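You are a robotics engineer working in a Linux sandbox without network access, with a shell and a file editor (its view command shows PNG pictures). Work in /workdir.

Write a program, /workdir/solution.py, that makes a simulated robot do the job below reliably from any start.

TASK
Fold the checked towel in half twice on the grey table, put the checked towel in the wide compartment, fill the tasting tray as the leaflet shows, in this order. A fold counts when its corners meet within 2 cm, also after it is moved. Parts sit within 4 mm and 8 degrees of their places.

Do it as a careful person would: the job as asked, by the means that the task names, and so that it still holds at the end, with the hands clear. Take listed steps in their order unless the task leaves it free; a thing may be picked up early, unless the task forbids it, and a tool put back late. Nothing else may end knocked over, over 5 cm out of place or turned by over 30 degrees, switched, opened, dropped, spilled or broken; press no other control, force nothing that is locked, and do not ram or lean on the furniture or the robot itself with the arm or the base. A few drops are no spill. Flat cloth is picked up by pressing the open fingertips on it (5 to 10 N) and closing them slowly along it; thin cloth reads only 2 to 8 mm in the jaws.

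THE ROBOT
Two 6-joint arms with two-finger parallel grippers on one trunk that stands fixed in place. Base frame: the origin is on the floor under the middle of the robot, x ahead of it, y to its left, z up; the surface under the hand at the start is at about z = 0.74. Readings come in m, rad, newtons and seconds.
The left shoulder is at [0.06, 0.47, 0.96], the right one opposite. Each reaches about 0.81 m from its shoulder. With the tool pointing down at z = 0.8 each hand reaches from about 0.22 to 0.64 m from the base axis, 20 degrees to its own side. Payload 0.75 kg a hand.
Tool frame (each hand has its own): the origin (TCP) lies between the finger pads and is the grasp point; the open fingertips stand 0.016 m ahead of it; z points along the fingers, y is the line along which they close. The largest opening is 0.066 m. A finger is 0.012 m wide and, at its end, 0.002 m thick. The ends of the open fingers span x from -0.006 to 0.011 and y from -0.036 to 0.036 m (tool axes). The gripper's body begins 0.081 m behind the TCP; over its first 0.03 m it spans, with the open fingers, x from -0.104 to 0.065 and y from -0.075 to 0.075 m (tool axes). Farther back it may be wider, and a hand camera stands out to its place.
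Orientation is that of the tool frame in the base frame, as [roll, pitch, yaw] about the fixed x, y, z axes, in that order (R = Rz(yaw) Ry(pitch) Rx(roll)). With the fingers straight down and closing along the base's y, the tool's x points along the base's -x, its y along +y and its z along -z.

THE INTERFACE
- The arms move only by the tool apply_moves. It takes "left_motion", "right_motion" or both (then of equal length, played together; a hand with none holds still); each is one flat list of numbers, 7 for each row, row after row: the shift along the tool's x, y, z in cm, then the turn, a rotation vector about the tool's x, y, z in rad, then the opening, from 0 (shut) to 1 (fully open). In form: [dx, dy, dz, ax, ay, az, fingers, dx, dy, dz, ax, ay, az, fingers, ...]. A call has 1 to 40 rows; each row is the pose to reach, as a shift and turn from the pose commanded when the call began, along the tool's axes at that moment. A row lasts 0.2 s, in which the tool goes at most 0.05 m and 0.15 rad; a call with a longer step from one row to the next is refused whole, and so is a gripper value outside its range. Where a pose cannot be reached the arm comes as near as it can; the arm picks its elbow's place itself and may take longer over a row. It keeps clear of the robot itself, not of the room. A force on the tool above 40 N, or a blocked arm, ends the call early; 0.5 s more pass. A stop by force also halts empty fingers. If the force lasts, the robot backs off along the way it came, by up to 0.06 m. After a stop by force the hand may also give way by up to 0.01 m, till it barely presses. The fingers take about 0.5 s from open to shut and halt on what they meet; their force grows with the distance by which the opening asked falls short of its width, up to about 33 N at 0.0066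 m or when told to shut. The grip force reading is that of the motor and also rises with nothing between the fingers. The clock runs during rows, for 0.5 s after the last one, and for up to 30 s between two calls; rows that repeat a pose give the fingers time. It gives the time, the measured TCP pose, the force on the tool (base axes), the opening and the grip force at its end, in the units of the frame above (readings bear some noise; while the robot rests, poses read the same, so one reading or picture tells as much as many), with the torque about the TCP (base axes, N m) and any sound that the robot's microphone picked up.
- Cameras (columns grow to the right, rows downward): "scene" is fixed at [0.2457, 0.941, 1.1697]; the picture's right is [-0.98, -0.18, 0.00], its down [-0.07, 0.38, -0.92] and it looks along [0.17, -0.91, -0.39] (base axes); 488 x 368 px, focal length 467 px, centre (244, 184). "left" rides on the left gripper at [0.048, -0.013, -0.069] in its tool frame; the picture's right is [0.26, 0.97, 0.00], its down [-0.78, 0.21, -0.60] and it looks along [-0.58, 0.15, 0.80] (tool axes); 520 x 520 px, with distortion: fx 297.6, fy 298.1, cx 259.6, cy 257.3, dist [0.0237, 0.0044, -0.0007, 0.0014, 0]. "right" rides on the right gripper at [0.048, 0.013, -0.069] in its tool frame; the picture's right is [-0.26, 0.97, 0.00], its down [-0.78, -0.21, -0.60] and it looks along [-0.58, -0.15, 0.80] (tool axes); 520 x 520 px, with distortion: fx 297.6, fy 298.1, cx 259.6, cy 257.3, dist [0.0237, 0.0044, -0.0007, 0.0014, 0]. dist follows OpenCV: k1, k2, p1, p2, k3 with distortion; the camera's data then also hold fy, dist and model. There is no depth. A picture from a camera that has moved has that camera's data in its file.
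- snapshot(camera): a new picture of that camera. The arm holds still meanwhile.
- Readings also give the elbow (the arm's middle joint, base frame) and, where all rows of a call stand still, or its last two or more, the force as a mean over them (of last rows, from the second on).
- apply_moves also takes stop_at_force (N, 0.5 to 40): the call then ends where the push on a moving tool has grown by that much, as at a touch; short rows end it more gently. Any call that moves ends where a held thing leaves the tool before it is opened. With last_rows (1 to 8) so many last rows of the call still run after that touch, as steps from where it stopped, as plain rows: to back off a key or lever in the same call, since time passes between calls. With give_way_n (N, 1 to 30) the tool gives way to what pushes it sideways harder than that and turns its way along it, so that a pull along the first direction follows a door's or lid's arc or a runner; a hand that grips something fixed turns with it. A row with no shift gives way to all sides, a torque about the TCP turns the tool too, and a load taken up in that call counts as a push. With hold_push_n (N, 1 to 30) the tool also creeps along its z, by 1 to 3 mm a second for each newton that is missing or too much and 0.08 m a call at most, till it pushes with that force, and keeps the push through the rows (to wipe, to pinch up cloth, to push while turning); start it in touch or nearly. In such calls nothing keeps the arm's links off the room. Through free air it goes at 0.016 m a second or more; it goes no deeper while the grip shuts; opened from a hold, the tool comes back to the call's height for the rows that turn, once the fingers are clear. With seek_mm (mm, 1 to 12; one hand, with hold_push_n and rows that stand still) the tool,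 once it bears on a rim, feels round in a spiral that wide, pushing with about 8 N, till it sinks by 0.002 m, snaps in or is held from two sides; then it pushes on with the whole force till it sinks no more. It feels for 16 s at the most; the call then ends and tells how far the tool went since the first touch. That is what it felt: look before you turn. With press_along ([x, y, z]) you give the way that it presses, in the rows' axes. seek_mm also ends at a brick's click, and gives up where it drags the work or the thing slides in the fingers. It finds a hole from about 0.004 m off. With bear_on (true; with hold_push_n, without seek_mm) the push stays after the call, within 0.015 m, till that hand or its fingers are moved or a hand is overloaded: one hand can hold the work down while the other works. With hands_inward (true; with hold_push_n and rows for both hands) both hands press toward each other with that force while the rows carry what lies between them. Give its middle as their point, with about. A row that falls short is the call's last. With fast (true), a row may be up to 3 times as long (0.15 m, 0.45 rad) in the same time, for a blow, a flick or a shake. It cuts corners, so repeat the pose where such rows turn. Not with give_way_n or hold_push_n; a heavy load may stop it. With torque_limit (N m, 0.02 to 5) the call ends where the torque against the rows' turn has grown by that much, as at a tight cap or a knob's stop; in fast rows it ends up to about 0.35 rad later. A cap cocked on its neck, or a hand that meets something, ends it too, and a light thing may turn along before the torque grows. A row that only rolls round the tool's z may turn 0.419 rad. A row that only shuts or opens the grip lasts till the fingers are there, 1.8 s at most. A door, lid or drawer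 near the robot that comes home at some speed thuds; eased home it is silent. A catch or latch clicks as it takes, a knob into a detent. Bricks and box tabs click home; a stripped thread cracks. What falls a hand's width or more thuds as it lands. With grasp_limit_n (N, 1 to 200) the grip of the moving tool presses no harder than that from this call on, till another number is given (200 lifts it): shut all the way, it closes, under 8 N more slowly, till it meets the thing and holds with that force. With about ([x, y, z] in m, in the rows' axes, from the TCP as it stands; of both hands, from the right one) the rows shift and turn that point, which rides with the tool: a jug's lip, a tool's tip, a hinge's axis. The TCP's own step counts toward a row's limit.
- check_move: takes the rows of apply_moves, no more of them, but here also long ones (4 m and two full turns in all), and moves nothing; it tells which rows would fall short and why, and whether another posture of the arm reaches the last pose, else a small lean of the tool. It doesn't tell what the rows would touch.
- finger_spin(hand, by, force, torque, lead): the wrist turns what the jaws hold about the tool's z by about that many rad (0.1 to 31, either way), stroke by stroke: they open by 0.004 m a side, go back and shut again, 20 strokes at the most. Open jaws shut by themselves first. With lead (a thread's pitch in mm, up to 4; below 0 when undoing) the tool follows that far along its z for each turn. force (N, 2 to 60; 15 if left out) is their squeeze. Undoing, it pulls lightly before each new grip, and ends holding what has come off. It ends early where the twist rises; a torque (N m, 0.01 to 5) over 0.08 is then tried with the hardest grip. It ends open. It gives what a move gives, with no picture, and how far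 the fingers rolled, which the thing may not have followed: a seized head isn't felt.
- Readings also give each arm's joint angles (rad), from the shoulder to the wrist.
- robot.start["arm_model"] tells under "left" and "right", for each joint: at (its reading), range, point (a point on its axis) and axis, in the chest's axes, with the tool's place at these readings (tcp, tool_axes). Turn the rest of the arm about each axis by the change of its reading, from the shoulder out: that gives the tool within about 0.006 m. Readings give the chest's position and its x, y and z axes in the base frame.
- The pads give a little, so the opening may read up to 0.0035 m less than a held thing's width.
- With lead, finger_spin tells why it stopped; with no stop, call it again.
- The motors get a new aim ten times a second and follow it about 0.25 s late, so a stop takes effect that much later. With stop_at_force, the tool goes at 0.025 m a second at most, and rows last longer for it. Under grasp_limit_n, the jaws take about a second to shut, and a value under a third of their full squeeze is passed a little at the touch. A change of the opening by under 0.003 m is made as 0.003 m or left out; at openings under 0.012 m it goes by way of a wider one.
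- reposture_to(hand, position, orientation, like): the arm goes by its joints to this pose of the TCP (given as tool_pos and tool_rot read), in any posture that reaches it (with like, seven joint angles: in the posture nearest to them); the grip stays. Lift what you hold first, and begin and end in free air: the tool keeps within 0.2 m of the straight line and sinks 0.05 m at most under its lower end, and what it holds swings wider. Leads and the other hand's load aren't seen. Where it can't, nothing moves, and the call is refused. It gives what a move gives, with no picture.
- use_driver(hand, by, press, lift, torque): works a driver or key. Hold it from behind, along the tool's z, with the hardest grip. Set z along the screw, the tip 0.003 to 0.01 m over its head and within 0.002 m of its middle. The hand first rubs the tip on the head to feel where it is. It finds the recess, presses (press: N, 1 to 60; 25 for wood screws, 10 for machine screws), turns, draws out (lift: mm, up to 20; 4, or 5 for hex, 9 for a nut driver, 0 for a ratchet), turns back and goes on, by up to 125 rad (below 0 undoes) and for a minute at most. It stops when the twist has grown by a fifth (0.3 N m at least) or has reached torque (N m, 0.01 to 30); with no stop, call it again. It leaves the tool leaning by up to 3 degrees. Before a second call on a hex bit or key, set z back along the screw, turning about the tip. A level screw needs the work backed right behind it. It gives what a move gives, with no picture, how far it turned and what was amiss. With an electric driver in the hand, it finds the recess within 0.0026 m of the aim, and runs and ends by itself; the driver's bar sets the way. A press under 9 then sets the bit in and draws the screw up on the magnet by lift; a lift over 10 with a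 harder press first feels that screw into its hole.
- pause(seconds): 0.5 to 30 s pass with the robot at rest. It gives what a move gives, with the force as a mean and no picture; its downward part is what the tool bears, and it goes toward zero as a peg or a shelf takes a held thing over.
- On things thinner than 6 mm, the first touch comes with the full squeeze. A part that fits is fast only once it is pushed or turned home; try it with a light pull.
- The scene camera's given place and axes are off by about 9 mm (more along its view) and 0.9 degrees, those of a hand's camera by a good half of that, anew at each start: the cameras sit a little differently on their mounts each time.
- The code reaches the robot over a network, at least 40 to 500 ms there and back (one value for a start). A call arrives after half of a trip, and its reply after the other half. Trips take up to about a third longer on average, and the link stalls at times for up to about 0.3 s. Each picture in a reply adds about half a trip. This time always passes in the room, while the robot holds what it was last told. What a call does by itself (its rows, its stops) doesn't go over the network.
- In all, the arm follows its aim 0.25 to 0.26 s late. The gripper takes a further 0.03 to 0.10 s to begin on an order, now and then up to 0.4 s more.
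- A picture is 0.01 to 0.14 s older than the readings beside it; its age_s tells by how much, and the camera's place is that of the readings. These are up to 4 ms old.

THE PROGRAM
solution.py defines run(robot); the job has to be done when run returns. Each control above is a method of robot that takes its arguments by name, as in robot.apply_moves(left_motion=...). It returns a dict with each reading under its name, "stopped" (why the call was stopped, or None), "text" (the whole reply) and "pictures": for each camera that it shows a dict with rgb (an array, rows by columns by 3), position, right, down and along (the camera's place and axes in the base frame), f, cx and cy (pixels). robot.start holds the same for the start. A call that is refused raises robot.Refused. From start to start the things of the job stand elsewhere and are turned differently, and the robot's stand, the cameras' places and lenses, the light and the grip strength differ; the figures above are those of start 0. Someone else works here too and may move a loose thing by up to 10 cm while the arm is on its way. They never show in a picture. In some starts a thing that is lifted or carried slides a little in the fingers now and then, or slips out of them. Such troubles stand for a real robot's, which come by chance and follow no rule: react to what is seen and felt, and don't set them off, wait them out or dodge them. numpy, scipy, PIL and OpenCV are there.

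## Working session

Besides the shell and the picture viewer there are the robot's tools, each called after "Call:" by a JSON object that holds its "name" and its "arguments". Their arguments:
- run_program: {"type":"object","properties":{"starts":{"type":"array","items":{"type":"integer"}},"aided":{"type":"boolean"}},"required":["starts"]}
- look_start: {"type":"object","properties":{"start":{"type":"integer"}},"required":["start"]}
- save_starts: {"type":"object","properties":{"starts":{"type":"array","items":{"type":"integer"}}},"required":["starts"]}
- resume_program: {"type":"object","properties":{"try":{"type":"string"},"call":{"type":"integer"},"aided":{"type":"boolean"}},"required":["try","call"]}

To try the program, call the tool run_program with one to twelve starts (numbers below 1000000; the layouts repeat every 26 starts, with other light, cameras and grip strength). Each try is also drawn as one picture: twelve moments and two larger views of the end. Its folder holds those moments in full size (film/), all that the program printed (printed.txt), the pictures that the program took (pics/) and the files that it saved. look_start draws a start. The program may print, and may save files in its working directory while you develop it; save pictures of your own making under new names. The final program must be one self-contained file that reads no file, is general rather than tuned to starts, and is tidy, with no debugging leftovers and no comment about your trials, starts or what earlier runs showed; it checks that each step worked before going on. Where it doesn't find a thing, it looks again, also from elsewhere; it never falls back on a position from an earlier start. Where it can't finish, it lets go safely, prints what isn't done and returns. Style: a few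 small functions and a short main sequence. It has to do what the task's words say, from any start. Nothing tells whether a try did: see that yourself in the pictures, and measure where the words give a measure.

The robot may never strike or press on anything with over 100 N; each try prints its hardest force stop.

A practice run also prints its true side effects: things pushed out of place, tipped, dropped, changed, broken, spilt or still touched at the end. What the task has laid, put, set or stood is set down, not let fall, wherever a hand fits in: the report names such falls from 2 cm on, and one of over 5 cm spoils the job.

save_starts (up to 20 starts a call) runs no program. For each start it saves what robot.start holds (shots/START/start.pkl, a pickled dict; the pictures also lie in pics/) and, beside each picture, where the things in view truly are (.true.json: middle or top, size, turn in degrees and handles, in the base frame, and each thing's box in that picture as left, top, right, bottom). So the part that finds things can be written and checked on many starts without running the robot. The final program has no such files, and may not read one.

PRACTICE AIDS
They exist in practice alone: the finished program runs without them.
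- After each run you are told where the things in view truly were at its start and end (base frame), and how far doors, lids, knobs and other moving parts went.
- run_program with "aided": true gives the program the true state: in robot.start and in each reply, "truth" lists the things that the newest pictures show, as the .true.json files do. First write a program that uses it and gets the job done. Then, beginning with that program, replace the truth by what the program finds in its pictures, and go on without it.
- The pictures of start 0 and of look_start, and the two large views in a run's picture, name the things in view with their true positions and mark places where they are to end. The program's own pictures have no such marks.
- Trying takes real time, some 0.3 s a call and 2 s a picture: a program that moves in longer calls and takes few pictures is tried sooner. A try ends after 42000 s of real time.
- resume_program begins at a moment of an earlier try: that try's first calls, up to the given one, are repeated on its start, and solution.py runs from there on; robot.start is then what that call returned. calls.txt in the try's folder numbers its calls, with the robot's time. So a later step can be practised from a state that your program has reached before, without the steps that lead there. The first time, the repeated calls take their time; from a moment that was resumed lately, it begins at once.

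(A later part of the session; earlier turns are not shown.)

Call:
{"name": "run_program", "arguments": {"starts": [3,9,12,16,5,6,13,14,15,17,18,19], "aided": true}}

```text
start 3: the program ran to its end; ended at 154 s after 89 calls; force stops 0; side effects: none; picture: runs/022_start3/film.png
truly, at the start (base frame, m): checked towel middle [0.488, 0.018, 0.741], its own corners [[0.335, -0.191, 0.741], [0.637, -0.185, 0.741], [0.634, 0.217, 0.741], [0.333, 0.212, 0.742]], 100% lying open; grey table top [0.635, -0.05, 0.74], turned -90.0 degrees; wide compartment top [0.46, -0.396, 0.748], turned -90.0 degrees; honey pot middle [0.486, 0.451, 0.77], turned 77.0 degrees; honey dipper middle [0.536, 0.269, 0.803], turned -107.0 degrees; pot lid middle [0.63, 0.417, 0.753], turned 37.0 degrees; pale honey jar middle [0.763, 0.255, 0.765], turned -23.0 degrees; amber honey jar middle [0.444, 0.35, 0.765], turned -157.0 degrees; dark honey jar middle [0.79, 0.327, 0.765], turned 4.0 degrees; dipper stand middle [0.536, 0.269, 0.755], turned -107.0 degrees; tasting tray middle [0.46, -0.355, 0.755], turned -90.0 degrees
truly, at the end (base frame, m): checked towel middle [0.488, 0.018, 0.741], its own corners [[0.335, -0.191, 0.741], [0.637, -0.185, 0.741], [0.634, 0.217, 0.741], [0.333, 0.212, 0.742]], 100% lying open; grey table top [0.635, -0.05, 0.74], turned -90.0 degrees; wide compartment top [0.46, -0.396, 0.748], turned -90.0 degrees; honey pot middle [0.565, -0.255, 0.778], turned -27.0 degrees; honey dipper middle [0.565, -0.254, 0.811], turned 79.0 degrees; pot lid middle [0.63, 0.417, 0.753], turned 37.0 degrees; pale honey jar middle [0.763, 0.255, 0.765], turned -23.0 degrees; amber honey jar middle [0.444, 0.35, 0.765], turned -157.0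 degrees; dark honey jar middle [0.79, 0.327, 0.765], turned 4.0 degrees; tasting tray middle [0.46, -0.355, 0.755], turned -90.0 degrees; dipper stand middle [0.535, 0.27, 0.755], turned -107.0 degrees; tray leaflet middle [0.826, -0.063, 0.873], turned -93.0 degrees

start 9: the program ran to its end; ended at 93 s after 53 calls; force stops 0; side effects: honey pot is still touched; picture: runs/022_start9/film.png
truly, at the start (base frame, m): checked towel middle [0.492, 0.026, 0.741], its own corners [[0.342, -0.185, 0.741], [0.644, -0.175, 0.741], [0.635, 0.227, 0.741], [0.334, 0.217, 0.742]], 100% lying open; grey table top [0.635, -0.05, 0.74], turned -90.0 degrees; wide compartment top [0.46, -0.396, 0.748], turned -90.0 degrees; honey pot middle [0.457, 0.305, 0.77], turned 117.0 degrees; honey dipper middle [0.745, 0.237, 0.803], turned -91.0 degrees; pot lid middle [0.557, 0.351, 0.753], turned 171.0 degrees; pale honey jar middle [0.63, 0.435, 0.765], turned 59.0 degrees; amber honey jar middle [0.382, 0.456, 0.765], turned -79.0 degrees; dark honey jar middle [0.334, 0.383, 0.765], turned -154.0 degrees; tasting tray middle [0.46, -0.355, 0.755], turned -90.0 degrees; dipper stand middle [0.745, 0.237, 0.755], turned -91.0 degrees
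truly, at the end (base frame, m): checked towel middle [0.492, 0.026, 0.741], its own corners [[0.342, -0.185, 0.741], [0.644, -0.175, 0.741], [0.635, 0.227, 0.741], [0.334, 0.217, 0.742]], 100% lying open; grey table top [0.635, -0.05, 0.74], turned -90.0 degrees; wide compartment top [0.46, -0.396, 0.748], turned -90.0 degrees; honey pot middle [0.569, -0.255, 0.792], turned 32.0 degrees; honey dipper middle [0.745, 0.237, 0.803], turned -91.0 degrees; pot lid middle [0.557, 0.351, 0.753], turned 171.0 degrees; pale honey jar middle [0.63, 0.435, 0.765], turned 59.0 degrees; amber honey jar middle [0.382, 0.456, 0.765], turned -79.0 degrees; dark honey jar middle [0.334, 0.383, 0.765], turned -154.0 degrees; tasting tray middle [0.46, -0.355, 0.755], turned -90.0 degrees; tray leaflet middle [0.782, -0.237, 0.873], turned -83.0 degrees; dipper stand middle [0.745, 0.237, 0.755], turned -91.0 degrees

start 12: the program ran to its end; ended at 258 s after 182 calls; force stops 0; side effects: none; picture: runs/022_start12/film.png
truly, at the start (base frame, m): checked towel middle [0.43, 0.017, 0.741], its own corners [[0.268, -0.185, 0.741], [0.569, -0.193, 0.741], [0.585, 0.209, 0.741], [0.284, 0.217, 0.742]], 100% lying open; grey table top [0.585, -0.05, 0.74], turned -90.0 degrees; wide compartment top [0.41, -0.396, 0.748], turned -90.0 degrees; honey pot middle [0.705, 0.286, 0.77], turned -153.0 degrees; honey dipper middle [0.655, 0.168, 0.803], turned -121.0 degrees; pot lid middle [0.473, 0.356, 0.753], turned 59.0 degrees; pale honey jar middle [0.351, 0.438, 0.765], turned 7.0 degrees; amber honey jar middle [0.562, 0.395, 0.765], turned -128.0 degrees; dark honey jar middle [0.337, 0.318, 0.765], turned -52.0 degrees; tasting tray middle [0.41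, -0.355, 0.755], turned -90.0 degrees; dipper stand middle [0.655, 0.168, 0.755], turned -121.0 degrees
truly, at the end (base frame, m): checked towel middle [0.43, 0.017, 0.741], its own corners [[0.268, -0.185, 0.741], [0.57, -0.193, 0.741], [0.585, 0.209, 0.741], [0.284, 0.217, 0.742]], 100% lying open; grey table top [0.585, -0.05, 0.74], turned -90.0 degrees; wide compartment top [0.41, -0.396, 0.748], turned -90.0 degrees; honey pot middle [0.516, -0.254, 0.778], turned 114.0 degrees; honey dipper middle [0.516, -0.275, 0.808], turned 79.0 degrees; pot lid middle [0.583, 0.042, 0.754], turned -46.0 degrees; pale honey jar middle [0.351, 0.438, 0.765], turned 7.0 degrees; amber honey jar middle [0.562, 0.395, 0.765], turned -128.0 degrees; dark honey jar middle [0.337, 0.318, 0.765], turned -52.0 degrees; tasting tray middle [0.41, -0.355, 0.755], turned -90.0 degrees; tray leaflet middle [0.756, -0.189, 0.873], turned -91.0 degrees; dipper stand middle [0.655, 0.168, 0.755], turned -121.0 degrees

start 16: the program ran to its end; ended at 339 s after 223 calls; force stops 0; side effects: honey lid is still touched; picture: runs/022_start16/film.png
truly, at the start (base frame, m): checked towel middle [0.42, 0.031, 0.741], its own corners [[0.262, -0.174, 0.741], [0.563, -0.177, 0.741], [0.572, 0.226, 0.741], [0.27, 0.229, 0.742]], 100% lying open; grey table top [0.585, -0.05, 0.74], turned -90.0 degrees; wide compartment top [0.41, -0.396, 0.748], turned -90.0 degrees; honey pot middle [0.335, 0.293, 0.77], turned -9.0 degrees; honey dipper middle [0.671, 0.173, 0.803], turned -52.0 degrees; pot lid middle [0.465, 0.32, 0.753], turned -61.0 degrees; pale honey jar middle [0.68, 0.457, 0.765], turned -27.0 degrees; amber honey jar middle [0.389, 0.493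, 0.765], turned 122.0 degrees; dark honey jar middle [0.316, 0.402, 0.765], turned 35.0 degrees; dipper stand middle [0.671, 0.173, 0.755], turned -52.0 degrees; tasting tray middle [0.41, -0.355, 0.755], turned -90.0 degrees
truly, at the end (base frame, m): checked towel middle [0.42, 0.031, 0.741], its own corners [[0.262, -0.174, 0.741], [0.563, -0.177, 0.741], [0.572, 0.226, 0.741], [0.27, 0.229, 0.742]], 100% lying open; grey table top [0.585, -0.05, 0.74], turned -90.0 degrees; wide compartment top [0.41, -0.396, 0.748], turned -90.0 degrees; honey pot middle [0.517, -0.254, 0.778], turned -85.0 degrees; honey dipper middle [0.537, -0.252, 0.808], turned 158.0 degrees; pot lid middle [0.528, -0.212, 0.894], turned -145.0 degrees; pale honey jar middle [0.68, 0.457, 0.765], turned -27.0 degrees; amber honey jar middle [0.389, 0.493, 0.765], turned 122.0 degrees; dark honey jar middle [0.316, 0.402, 0.765], turned 35.0 degrees; tray leaflet middle [0.746, -0.191, 0.873], turned -79.0 degrees; tasting tray middle [0.41, -0.355, 0.755], turned -90.0 degrees; dipper stand middle [0.67, 0.173, 0.755], turned -52.0 degrees

start 5: the program ran to its end; ended at 341 s after 230 calls; force stops 0; side effects: honey lid is still touched; picture: runs/022_start5/film.png
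truly, at the start (base frame, m): checked towel middle [0.514, -0.023, 0.741], its own corners [[0.365, -0.235, 0.741], [0.666, -0.224, 0.741], [0.657, 0.178, 0.741], [0.356, 0.168, 0.742]], 100% lying open; grey table top [0.635, -0.1, 0.74], turned -90.0 degrees; wide compartment top [0.46, -0.446, 0.748], turned -90.0 degrees; honey pot middle [0.649, 0.358, 0.77], turned 107.0 degrees; honey dipper middle [0.721, 0.198, 0.803], turned -127.0 degrees; pot lid middle [0.458, 0.286, 0.753], turned 85.0 degrees; pale honey jar middle [0.402, 0.378, 0.765], turned -133.0 degrees; amber honey jar middle [0.536, 0.369, 0.765], turned -144.0 degrees; dark honey jar middle [0.325, 0.239, 0.765], turned 150.0 degrees; tasting tray middle [0.46, -0.405, 0.755], turned -90.0 degrees
truly, at the end (base frame, m): checked towel middle [0.514, -0.023, 0.741], its own corners [[0.365, -0.235, 0.741], [0.666, -0.224, 0.741], [0.657, 0.178, 0.741], [0.356, 0.168, 0.742]], 100% lying open; grey table top [0.635, -0.1, 0.74], turned -90.0 degrees; wide compartment top [0.46, -0.446, 0.748], turned -90.0 degrees; honey pot middle [0.568, -0.306, 0.778], turned 10.0 degrees; honey dipper middle [0.568, -0.326, 0.808], turned 108.0 degrees; pot lid middle [0.303, -0.261, 0.96], turned 23.0 degrees; amber honey jar middle [0.536, 0.369, 0.765], turned -144.0 degrees; dark honey jar middle [0.325, 0.239, 0.765], turned 150.0 degrees; tasting tray middle [0.46, -0.405, 0.755], turned -90.0 degrees; dipper stand middle [0.719, 0.198, 0.755], turned -127.0 degrees

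start 6: the program ran to its end; ended at 76 s after 55 calls; force stops 0; side effects: honey pot is still touched; picture: runs/022_start6/film.png
truly, at the start (base frame, m): checked towel middle [0.556, 0.013, 0.741], its own corners [[0.4, -0.194, 0.741], [0.701, -0.193, 0.741], [0.706, 0.209, 0.741], [0.404, 0.209, 0.742]], 100% lying open; grey table top [0.685, -0.05, 0.74], turned -90.0 degrees; wide compartment top [0.51, -0.396, 0.748], turned -90.0 degrees; honey pot middle [0.712, 0.362, 0.77], turned -171.0 degrees; honey dipper middle [0.719, 0.259, 0.803], turned -101.0 degrees; pot lid middle [0.537, 0.307, 0.753], turned -68.0 degrees; pale honey jar middle [0.455, 0.451, 0.765], turned -21.0 degrees; amber honey jar middle [0.452, 0.299, 0.765], turned -83.0 degrees; dark honey jar middle [0.384, 0.385, 0.765], turned -101.0 degrees; tasting tray middle [0.51, -0.355, 0.755], turned -90.0 degrees
truly, at the end (base frame, m): checked towel middle [0.556, 0.013, 0.741], its own corners [[0.4, -0.194, 0.741], [0.701, -0.193, 0.741], [0.706, 0.209, 0.741], [0.404, 0.209, 0.742]], 100% lying open; grey table top [0.685, -0.05, 0.74], turned -90.0 degrees; wide compartment top [0.51, -0.396, 0.748], turned -90.0 degrees; honey pot middle [0.619, -0.255, 0.793], turned 91.0 degrees; honey dipper middle [0.719, 0.259, 0.803], turned -101.0 degrees; pot lid middle [0.537, 0.307, 0.753], turned -68.0 degrees; pale honey jar middle [0.455, 0.451, 0.765], turned -21.0 degrees; amber honey jar middle [0.452, 0.299, 0.765], turned -83.0 degrees; dark honey jar middle [0.384, 0.385, 0.765], turned -101.0 degrees; tasting tray middle [0.51, -0.355, 0.755], turned -90.0 degrees; tray leaflet middle [0.866, -0.03, 0.873], turned -73.0 degrees; dipper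 stand middle [0.719, 0.259, 0.755], turned -101.0 degrees

start 13: the program ran to its end; ended at 98 s after 55 calls; force stops 0; side effects: honey pot is still touched; honey pot does not stay where it was left; picture: runs/022_start13/film.png
truly, at the start (base frame, m): checked towel middle [0.456, 0.018, 0.741], its own corners [[0.299, -0.188, 0.741], [0.6, -0.189, 0.741], [0.606, 0.214, 0.741], [0.305, 0.215, 0.742]], 100% lying open; grey table top [0.635, -0.05, 0.74], turned -90.0 degrees; wide compartment top [0.46, -0.396, 0.748], turned -90.0 degrees; honey pot middle [0.667, 0.388, 0.77], turned -155.0 degrees; honey dipper middle [0.64, 0.294, 0.803], turned -81.0 degrees; pot lid middle [0.325, 0.292, 0.753], turned 178.0 degrees; pale honey jar middle [0.531, 0.342, 0.765], turned -159.0 degrees; amber honey jar middle [0.325, 0.473, 0.765], turned 145.0 degrees; dark honey jar middle [0.371, 0.39, 0.765], turned -33.0 degrees; folded teal t-shirt middle [0.49, 1.047, 0.771], turned -89.0 degrees; folded teal t-shirt middle [0.482, 1.05, 0.75], turned -91.0 degrees
truly, at the end (base frame, m): checked towel middle [0.456, 0.018, 0.741], its own corners [[0.299, -0.188, 0.741], [0.6, -0.189, 0.741], [0.606, 0.214, 0.741], [0.305, 0.215, 0.742]], 100% lying open; wide compartment top [0.46, -0.396, 0.748], turned -90.0 degrees; honey pot middle [0.568, -0.254, 0.792], turned 104.0 degrees; honey dipper middle [0.64, 0.294, 0.803], turned -81.0 degrees; pot lid middle [0.325, 0.292, 0.753], turned 178.0 degrees; pale honey jar middle [0.531, 0.342, 0.765], turned -159.0 degrees; amber honey jar middle [0.325, 0.473, 0.765], turned 145.0 degrees; dark honey jar middle [0.371, 0.39, 0.765], turned -33.0 degrees; tasting tray middle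 [0.46, -0.355, 0.755], turned -90.0 degrees; dipper stand middle [0.64, 0.294, 0.755], turned -81.0 degrees; tray leaflet middle [0.807, 0.014, 0.873], turned -89.0 degrees

start 14: the program ran to its end; ended at 91 s after 55 calls; force stops 0; side effects: honey pot is still touched; honey pot does not stay where it was left; picture: runs/022_start14/film.png
truly, at the start (base frame, m): checked towel middle [0.47, 0.031, 0.741], its own corners [[0.312, -0.174, 0.741], [0.613, -0.177, 0.741], [0.622, 0.226, 0.741], [0.32, 0.229, 0.742]], 100% lying open; grey table top [0.635, -0.05, 0.74], turned -90.0 degrees; wide compartment top [0.46, -0.396, 0.748], turned -90.0 degrees; honey pot middle [0.54, 0.411, 0.77], turned -63.0 degrees; honey dipper middle [0.665, 0.266, 0.803], turned -111.0 degrees; pot lid middle [0.509, 0.293, 0.753], turned -160.0 degrees; pale honey jar middle [0.422, 0.379, 0.765], turned 94.0 degrees; amber honey jar middle [0.396, 0.294, 0.765], turned 83.0 degrees; dark honey jar middle [0.737, 0.388, 0.765], turned -138.0 degrees; tasting tray middle [0.46, -0.355, 0.755], turned -90.0 degrees; folded teal t-shirt middle [0.49, 1.047, 0.771], turned -89.0 degrees; folded teal t-shirt middle [0.481, 1.05, 0.75], turned -91.0 degrees; tray leaflet middle [0.744, -0.178, 0.873], turned -88.0 degrees
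truly, at the end (base frame, m): checked towel middle [0.47, 0.031, 0.741], its own corners [[0.312, -0.174, 0.741], [0.613, -0.177, 0.741], [0.622, 0.226, 0.741], [0.32, 0.229, 0.742]], 100% lying open; wide compartment top [0.46, -0.396, 0.748], turned -90.0 degrees; honey pot middle [0.568, -0.254, 0.79], turned -160.0 degrees; pot lid middle [0.509, 0.293, 0.753], turned -160.0 degrees; pale honey jar middle [0.422, 0.379, 0.765], turned 94.0 degrees; amber honey jar middle [0.396, 0.294, 0.765], turned 83.0 degrees; dark honey jar middle [0.737, 0.388, 0.765], turned -138.0 degrees; tasting tray middle [0.46, -0.355, 0.755], turned -90.0 degrees; tray leaflet middle [0.744, -0.178, 0.873], turned -88.0 degrees; dipper stand middle [0.665, 0.266, 0.755], turned -111.0 degrees

start 15: the program ran to its end; ended at 77 s after 52 calls; force stops 0; side effects: honey pot is still touched; honey pot does not stay where it was left; picture: runs/022_start15/film.png
truly, at the start (base frame, m): checked towel middle [0.42, 0.031, 0.741], its own corners [[0.262, -0.174, 0.741], [0.563, -0.177, 0.741], [0.572, 0.226, 0.741], [0.27, 0.229, 0.742]], 100% lying open; grey table top [0.585, -0.05, 0.74], turned -90.0 degrees; wide compartment top [0.41, -0.396, 0.748], turned -90.0 degrees; honey pot middle [0.497, 0.292, 0.77], turned 97.0 degrees; honey dipper middle [0.697, 0.149, 0.803], turned -92.0 degrees; pot lid middle [0.33, 0.325, 0.753], turned -164.0 degrees; pale honey jar middle [0.675, 0.376, 0.765], turned 8.0 degrees; amber honey jar middle [0.401, 0.475, 0.765], turned -90.0 degrees; dark honey jar middle [0.289, 0.435, 0.765], turned 162.0 degrees; dipper stand middle [0.697, 0.149, 0.755], turned -92.0 degrees; tasting tray middle [0.41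, -0.355, 0.755], turned -90.0 degrees
truly, at the end (base frame, m): checked towel middle [0.42, 0.031, 0.741], its own corners [[0.262, -0.174, 0.741], [0.563, -0.177, 0.741], [0.572, 0.226, 0.741], [0.27, 0.229, 0.742]], 100% lying open; wide compartment top [0.41, -0.396, 0.748], turned -90.0 degrees; honey pot middle [0.517, -0.254, 0.79], turned 4.0 degrees; honey dipper middle [0.697, 0.149, 0.803], turned -92.0 degrees; pot lid middle [0.33, 0.325, 0.753], turned -164.0 degrees; pale honey jar middle [0.675, 0.376, 0.765], turned 8.0 degrees; amber honey jar middle [0.401, 0.475, 0.765], turned -90.0 degrees; tasting tray middle [0.41, -0.355, 0.755], turned -90.0 degrees; tray leaflet middle [0.739, -0.207, 0.873], turned -92.0 degrees; dipper stand middle [0.697, 0.149, 0.755], turned -92.0 degrees

start 17: the program ran to its end; ended at 314 s after 223 calls; force stops 0; side effects: honey lid is still touched; picture: runs/022_start17/film.png
truly, at the start (base frame, m): checked towel middle [0.484, -0.037, 0.741], its own corners [[0.326, -0.243, 0.741], [0.628, -0.244, 0.741], [0.635, 0.158, 0.741], [0.334, 0.16, 0.742]], 100% lying open; grey table top [0.635, -0.1, 0.74], turned -90.0 degrees; wide compartment top [0.46, -0.446, 0.748], turned -90.0 degrees; honey pot middle [0.521, 0.413, 0.77], turned -81.0 degrees; honey dipper middle [0.683, 0.183, 0.803], turned -72.0 degrees; pot lid middle [0.527, 0.272, 0.753], turned -164.0 degrees; pale honey jar middle [0.408, 0.313, 0.765], turned 177.0 degrees; amber honey jar middle [0.334, 0.268, 0.765], turned 162.0 degrees; dark honey jar middle [0.689, 0.263, 0.765], turned -5.0 degrees; folded teal t-shirt middle [0.49, 0.997, 0.771], turned -89.0 degrees; tasting tray middle [0.46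, -0.405, 0.755], turned -90.0 degrees; folded teal t-shirt middle [0.482, 1.0, 0.75], turned -91.0 degrees
truly, at the end (base frame, m): checked towel middle [0.484, -0.037, 0.741], its own corners [[0.326, -0.243, 0.741], [0.628, -0.244, 0.741], [0.635, 0.158, 0.741], [0.334, 0.16, 0.742]], 100% lying open; grey table top [0.635, -0.1, 0.74], turned -90.0 degrees; wide compartment top [0.46, -0.446, 0.748], turned -90.0 degrees; honey pot middle [0.566, -0.305, 0.778], turned 177.0 degrees; honey dipper middle [0.567, -0.325, 0.808], turned 120.0 degrees; pot lid middle [0.314, -0.264, 0.961], turned 108.0 degrees; pale honey jar middle [0.408, 0.313, 0.765], turned 177.0 degrees; amber honey jar middle [0.334, 0.268, 0.765], turned 162.0 degrees; dark honey jar middle [0.689, 0.263, 0.765], turned -5.0 degrees; tasting tray middle [0.46, -0.405, 0.755], turned -90.0 degrees; dipper stand middle [0.682, 0.183, 0.755], turned -72.0 degrees

start 18: the program ran to its end; ended at 440 s after 317 calls; force stops 0; side effects: honey lid is still touched; picture: runs/022_start18/film.png
truly, at the start (base frame, m): checked towel middle [0.445, 0.019, 0.741], its own corners [[0.281, -0.182, 0.741], [0.583, -0.192, 0.741], [0.602, 0.21, 0.741], [0.301, 0.221, 0.742]], 100% lying open; grey table top [0.585, -0.05, 0.74], turned -90.0 degrees; wide compartment top [0.41, -0.396, 0.748], turned -90.0 degrees; honey pot middle [0.296, 0.361, 0.77], turned -23.0 degrees; honey dipper middle [0.609, 0.303, 0.803], turned -108.0 degrees; pot lid middle [0.59, 0.459, 0.753], turned 155.0 degrees; pale honey jar middle [0.423, 0.276, 0.765], turned -40.0 degrees; amber honey jar middle [0.504, 0.294, 0.765], turned -130.0 degrees; dark honey jar middle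 [0.449, 0.38, 0.765], turned -4.0 degrees; dipper stand middle [0.609, 0.303, 0.755], turned -108.0 degrees; tasting tray middle [0.41, -0.355, 0.755], turned -90.0 degrees; tray leaflet middle [0.739, -0.115, 0.873], turned -84.0 degrees
truly, at the end (base frame, m): checked towel middle [0.445, 0.019, 0.741], its own corners [[0.281, -0.182, 0.741], [0.583, -0.192, 0.741], [0.602, 0.21, 0.741], [0.301, 0.221, 0.742]], 100% lying open; wide compartment top [0.41, -0.398, 0.748], turned -90.0 degrees; honey pot middle [0.517, -0.258, 0.778], turned -103.0 degrees; honey dipper middle [0.515, -0.278, 0.807], turned -171.0 degrees; pot lid middle [0.52, -0.252, 0.821], turned 32.0 degrees; pale honey jar middle [0.423, 0.276, 0.765], turned -40.0 degrees; amber honey jar middle [0.504, 0.294, 0.765], turned -130.0 degrees; dark honey jar middle [0.449, 0.38, 0.765], turned -4.0 degrees; tasting tray middle [0.41, -0.357, 0.755], turned -90.0 degrees; tray leaflet middle [0.739, -0.115, 0.873], turned -84.0 degrees

start 19: the program ran to its end; ended at 322 s after 188 calls; force stops 0; side effects: none; picture: runs/022_start19/film.png
truly, at the start (base frame, m): checked towel middle [0.503, 0.022, 0.741], its own corners [[0.34, -0.179, 0.741], [0.641, -0.189, 0.741], [0.659, 0.214, 0.741], [0.358, 0.223, 0.742]], 100% lying open; grey table top [0.685, -0.05, 0.74], turned -90.0 degrees; wide compartment top [0.51, -0.396, 0.748], turned -90.0 degrees; honey pot middle [0.368, 0.444, 0.77], turned -122.0 degrees; honey dipper middle [0.713, 0.193, 0.803], turned -105.0 degrees; pot lid middle [0.696, 0.387, 0.753], turned -136.0 degrees; pale honey jar middle [0.472, 0.427, 0.765], turned 177.0 degrees; amber honey jar middle [0.375, 0.267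, 0.765], turned 135.0 degrees; dark honey jar middle [0.473, 0.288, 0.765], turned 29.0 degrees; dipper stand middle [0.713, 0.193, 0.755], turned -105.0 degrees
truly, at the end (base frame, m): checked towel middle [0.503, 0.022, 0.741], its own corners [[0.34, -0.179, 0.741], [0.641, -0.189, 0.741], [0.659, 0.214, 0.741], [0.358, 0.223, 0.742]], 100% lying open; grey table top [0.685, -0.05, 0.74], turned -90.0 degrees; wide compartment top [0.51, -0.396, 0.748], turned -90.0 degrees; honey pot middle [0.616, -0.254, 0.778], turned 137.0 degrees; honey dipper middle [0.585, -0.286, 0.769], turned 57.0 degrees; pot lid middle [0.696, 0.387, 0.753], turned -136.0 degrees; pale honey jar middle [0.472, 0.427, 0.765], turned 177.0 degrees; amber honey jar middle [0.375, 0.267, 0.765], turned 135.0 degrees; dark honey jar middle [0.473, 0.288, 0.765], turned 29.0 degrees; tasting tray middle [0.51, -0.355, 0.755], turned -90.0 degrees; tray leaflet middle [0.833, -0.1, 0.873], turned -95.0 degrees; dipper stand middle [0.711, 0.194, 0.755], turned -104.0 degrees
```

```bash
cd /workdir/runs; for s in 3 9 12 16 5 6 13 14 15 17 18 19; do echo "== $s: $(grep -c '^done' 022_start$s/out.txt) done $(grep '^done' 022_start$s/out.txt | tail -1 | cut -c1-30)"; grep "^FAIL\|Error\|Failed" 022_start$s/out.txt | sed "s/, /,/g; s/the commanded pose is now the measured one//" | cut -c1-170 | head -8; done
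```

```text
== 3: 2 done done dipper 88 152.0 ([565.0, 
== 9: 0 done 
    raise Failed(f"the {arm.load.name} has met a rim")
<run_path>.Failed: the pot has met a rim
AttributeError: 'function' object has no attribute 'name'
== 12: 2 done done dipper 86 126.3 ([517.0, 
FAIL the lid has met a rim 114 166.1 ([517.0,-254.0,877.0],1)
FAIL the tray is not where it was seen 117 167.8 ([516.0,-208.0,898.0],1)
FAIL the tray is not where it was seen 126 180.1 ([515.0,-209.0,893.0],1)
FAIL the tray is not where it was seen 135 192.7 ([516.0,-210.0,896.0],1)
FAIL the tray is not where it was seen 144 205.0 ([513.0,-209.0,894.0],1)
FAIL the tray is not where it was seen 153 217.7 ([515.0,-209.0,894.0],1)
FAIL the tray is not where it was seen 162 230.1 ([514.0,-208.0,895.0],2)
FAIL the tray is not where it was seen 171 242.5 ([513.0,-210.0,893.0],5)
== 16: 2 done done dipper 92 145.0 ([516.0, 
FAIL stopped in row 7 (left hand): the held thing left the tool;  101 158.8 ([463.0,222.0,755.0],0)
FAIL the lid has met a rim 136 217.1 ([513.0,-260.0,881.0],1)
FAIL the lid has met a rim 145 227.1 ([515.0,-259.0,881.0],1)
FAIL the lid has met a rim 155 238.2 ([510.0,-255.0,879.0],14)
FAIL the lid does not go home 168 254.9 ([526.0,-254.0,824.0],65)
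FAIL the tray is not where it was seen 171 257.4 ([525.0,-211.0,898.0],64)
FAIL the tray is not where it was seen 180 272.4 ([521.0,-207.0,897.0],60)
FAIL the tray is not where it was seen 189 287.3 ([521.0,-204.0,896.0],58)
== 5: 2 done done dipper 92 137.1 ([568.0, 
FAIL the lid has met a rim 122 183.5 ([572.0,-307.0,879.0],0)
FAIL the tray is not where it was seen 125 185.4 ([570.0,-260.0,900.0],0)
FAIL the tray is not to be seen 132 196.0 ([302.0,-261.0,964.0],35)
FAIL the tray is not to be seen 139 206.2 ([303.0,-262.0,960.0],35)
FAIL the tray is not to be seen 146 216.3 ([300.0,-260.0,963.0],35)
FAIL the tray is not to be seen 153 226.7 ([301.0,-262.0,962.0],32)
FAIL the tray is not to be seen 160 236.9 ([303.0,-260.0,962.0],28)
FAIL the tray is not to be seen 167 247.2 ([303.0,-261.0,959.0],28)
== 6: 0 done 
    raise Failed(f"the {arm.load.name} has met a rim")
<run_path>.Failed: the pot has met a rim
AttributeError: 'function' object has no attribute 'name'
== 13: 0 done 
    raise Failed(f"the {arm.load.name} has met a rim")
<run_path>.Failed: the pot has met a rim
AttributeError: 'function' object has no attribute 'name'
== 14: 0 done 
    raise Failed(f"the {arm.load.name} has met a rim")
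<run_path>.Failed: the pot has met a rim
AttributeError: 'function' object has no attribute 'name'
== 15: 0 done 
    raise Failed(f"the {arm.load.name} has met a rim")
<run_path>.Failed: the pot has met a rim
AttributeError: 'function' object has no attribute 'name'
== 17: 2 done done dipper 87 131.8 ([566.0, 
FAIL the lid has met a rim 115 171.1 ([567.0,-305.0,878.0],1)
FAIL the tray is not where it was seen 118 172.7 ([568.0,-260.0,898.0],1)
FAIL the tray is not to be seen 125 182.4 ([315.0,-264.0,960.0],34)
FAIL the tray is not to be seen 132 191.7 ([314.0,-264.0,960.0],34)
FAIL the tray is not to be seen 139 201.1 ([315.0,-263.0,960.0],34)
FAIL the tray is not to be seen 146 210.3 ([314.0,-264.0,960.0],35)
FAIL the tray is not to be seen 153 219.7 ([315.0,-265.0,960.0],34)
FAIL the tray is not to be seen 160 229.0 ([312.0,-267.0,961.0],35)
== 18: 2 done done dipper 92 146.8 ([516.0, 
FAIL the lid has met a rim 120 194.3 ([519.0,-254.0,878.0],1)
FAIL the lid does not go home 136 213.0 ([518.0,-249.0,821.0],1)
FAIL the tray is not where it was seen 139 215.4 ([518.0,-226.0,884.0],2)
FAIL the lid has met a rim 153 236.5 ([506.0,-258.0,876.0],1)
FAIL the lid does not go home 172 258.9 ([519.0,-249.0,821.0],1)
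FAIL the lid does not go home 191 281.5 ([519.0,-250.0,821.0],2)
FAIL the tray is not where it was seen 194 283.9 ([524.0,-236.0,877.0],3)
FAIL the lid does not go home 219 318.6 ([518.0,-251.0,821.0],1)
== 19: 1 done done pot 57 80.9 ([616.0, -254
FAIL the dipper is not where it was seen 92 141.1 ([585.0,-286.0,769.0],78)
FAIL the dipper's stand is not where it was seen 95 146.4 ([585.0,-286.0,769.0],78)
FAIL the dipper's stand is not where it was seen 107 169.0 ([585.0,-286.0,769.0],78)
FAIL the dipper's stand is not where it was seen 119 191.4 ([585.0,-286.0,769.0],78)
FAIL the dipper's stand is not where it was seen 131 213.9 ([585.0,-286.0,769.0],78)
FAIL the dipper's stand is not where it was seen 143 236.3 ([585.0,-286.0,769.0],78)
FAIL the dipper's stand is not where it was seen 155 258.8 ([585.0,-286.0,769.0],78)
FAIL the dipper's stand is not where it was seen 167 281.5 ([585.0,-286.0,769.0],78)
```

```bash
cd /workdir; ls dev dev/parts; wc -l dev/parts/*.py
```

```text
dev:
ba_finger.pkl
ba_finger.py
ba_tray.pkl
ba_tray.py
build.sh
cal1.py
cal2.py
cal3.py
cal4.py
cal5.py
calall.py
chk21.py
col0.py
col1.py
col2.py
dbg20.py
dbg21.py
dry10.py
dry11.py
dry12.py
dry14.py
dry21.py
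dry22.py
dry7.py
dry9.py
edge0.py
fake.py
fits.py
fr.py
fr2.py
g1.py
geo.py
handshape.py
kin0.py
lat0.py
lat1.py
lat2.py
lib.py
loc0.py
m.png
meet0.py
meet1.py
mkid.py
mkstate.py
mkviews.py
mont.py
parts
prof0.py
reach7.py
rep.sh
rep2.py
replay.py
roll.py
show.py
sim
tagpics.py
tray0.py
truth.py
views.pkl
vis0.py
vw.py
zoomparts.py

dev/parts:
base0.py
cloth0.py
cloth1.py
cloth2.py
cloth3.py
cloth4.py
cloth5.py
devlog.py
exp1.py
exp10.py
exp11.py
exp12.py
exp13.py
exp14.py
exp15.py
exp16.py
exp2.py
exp21.py
exp22.py
exp3.py
exp4.py
exp5.py
exp6.py
exp7.py
exp8.py
exp9.py
ids.py
p1_arm.py
p1b_play.py
p2_view.py
p3_towel.py
p4_survey.py
p5_checks.py
p6_parts.py
p7_tray.py
p8_hands.py
p9_fill.py
state.py
    57 dev/parts/base0.py
    38 dev/parts/cloth0.py
    62 dev/parts/cloth1.py
    84 dev/parts/cloth2.py
    77 dev/parts/cloth3.py
    79 dev/parts/cloth4.py
    81 dev/parts/cloth5.py
    41 dev/parts/devlog.py
    23 dev/parts/exp1.py
    74 dev/parts/exp10.py
    58 dev/parts/exp11.py
    97 dev/parts/exp12.py
    68 dev/parts/exp13.py
    87 dev/parts/exp14.py
    85 dev/parts/exp15.py
    83 dev/parts/exp16.py
    37 dev/parts/exp2.py
    34 dev/parts/exp21.py
    12 dev/parts/exp22.py
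    25 dev/parts/exp3.py
    40 dev/parts/exp4.py
    77 dev/parts/exp5.py
    34 dev/parts/exp6.py
    48 dev/parts/exp7.py
    27 dev/parts/exp8.py
    46 dev/parts/exp9.py
     4 dev/parts/ids.py
   236 dev/parts/p1_arm.py
    71 dev/parts/p1b_play.py
   291 dev/parts/p2_view.py
    50 dev/parts/p3_towel.py
    27 dev/parts/p4_survey.py
    48 dev/parts/p5_checks.py
   132 dev/parts/p6_parts.py
    60 dev/parts/p7_tray.py
   195 dev/parts/p8_hands.py
   183 dev/parts/p9_fill.py
    10 dev/parts/state.py
  2781 total
```

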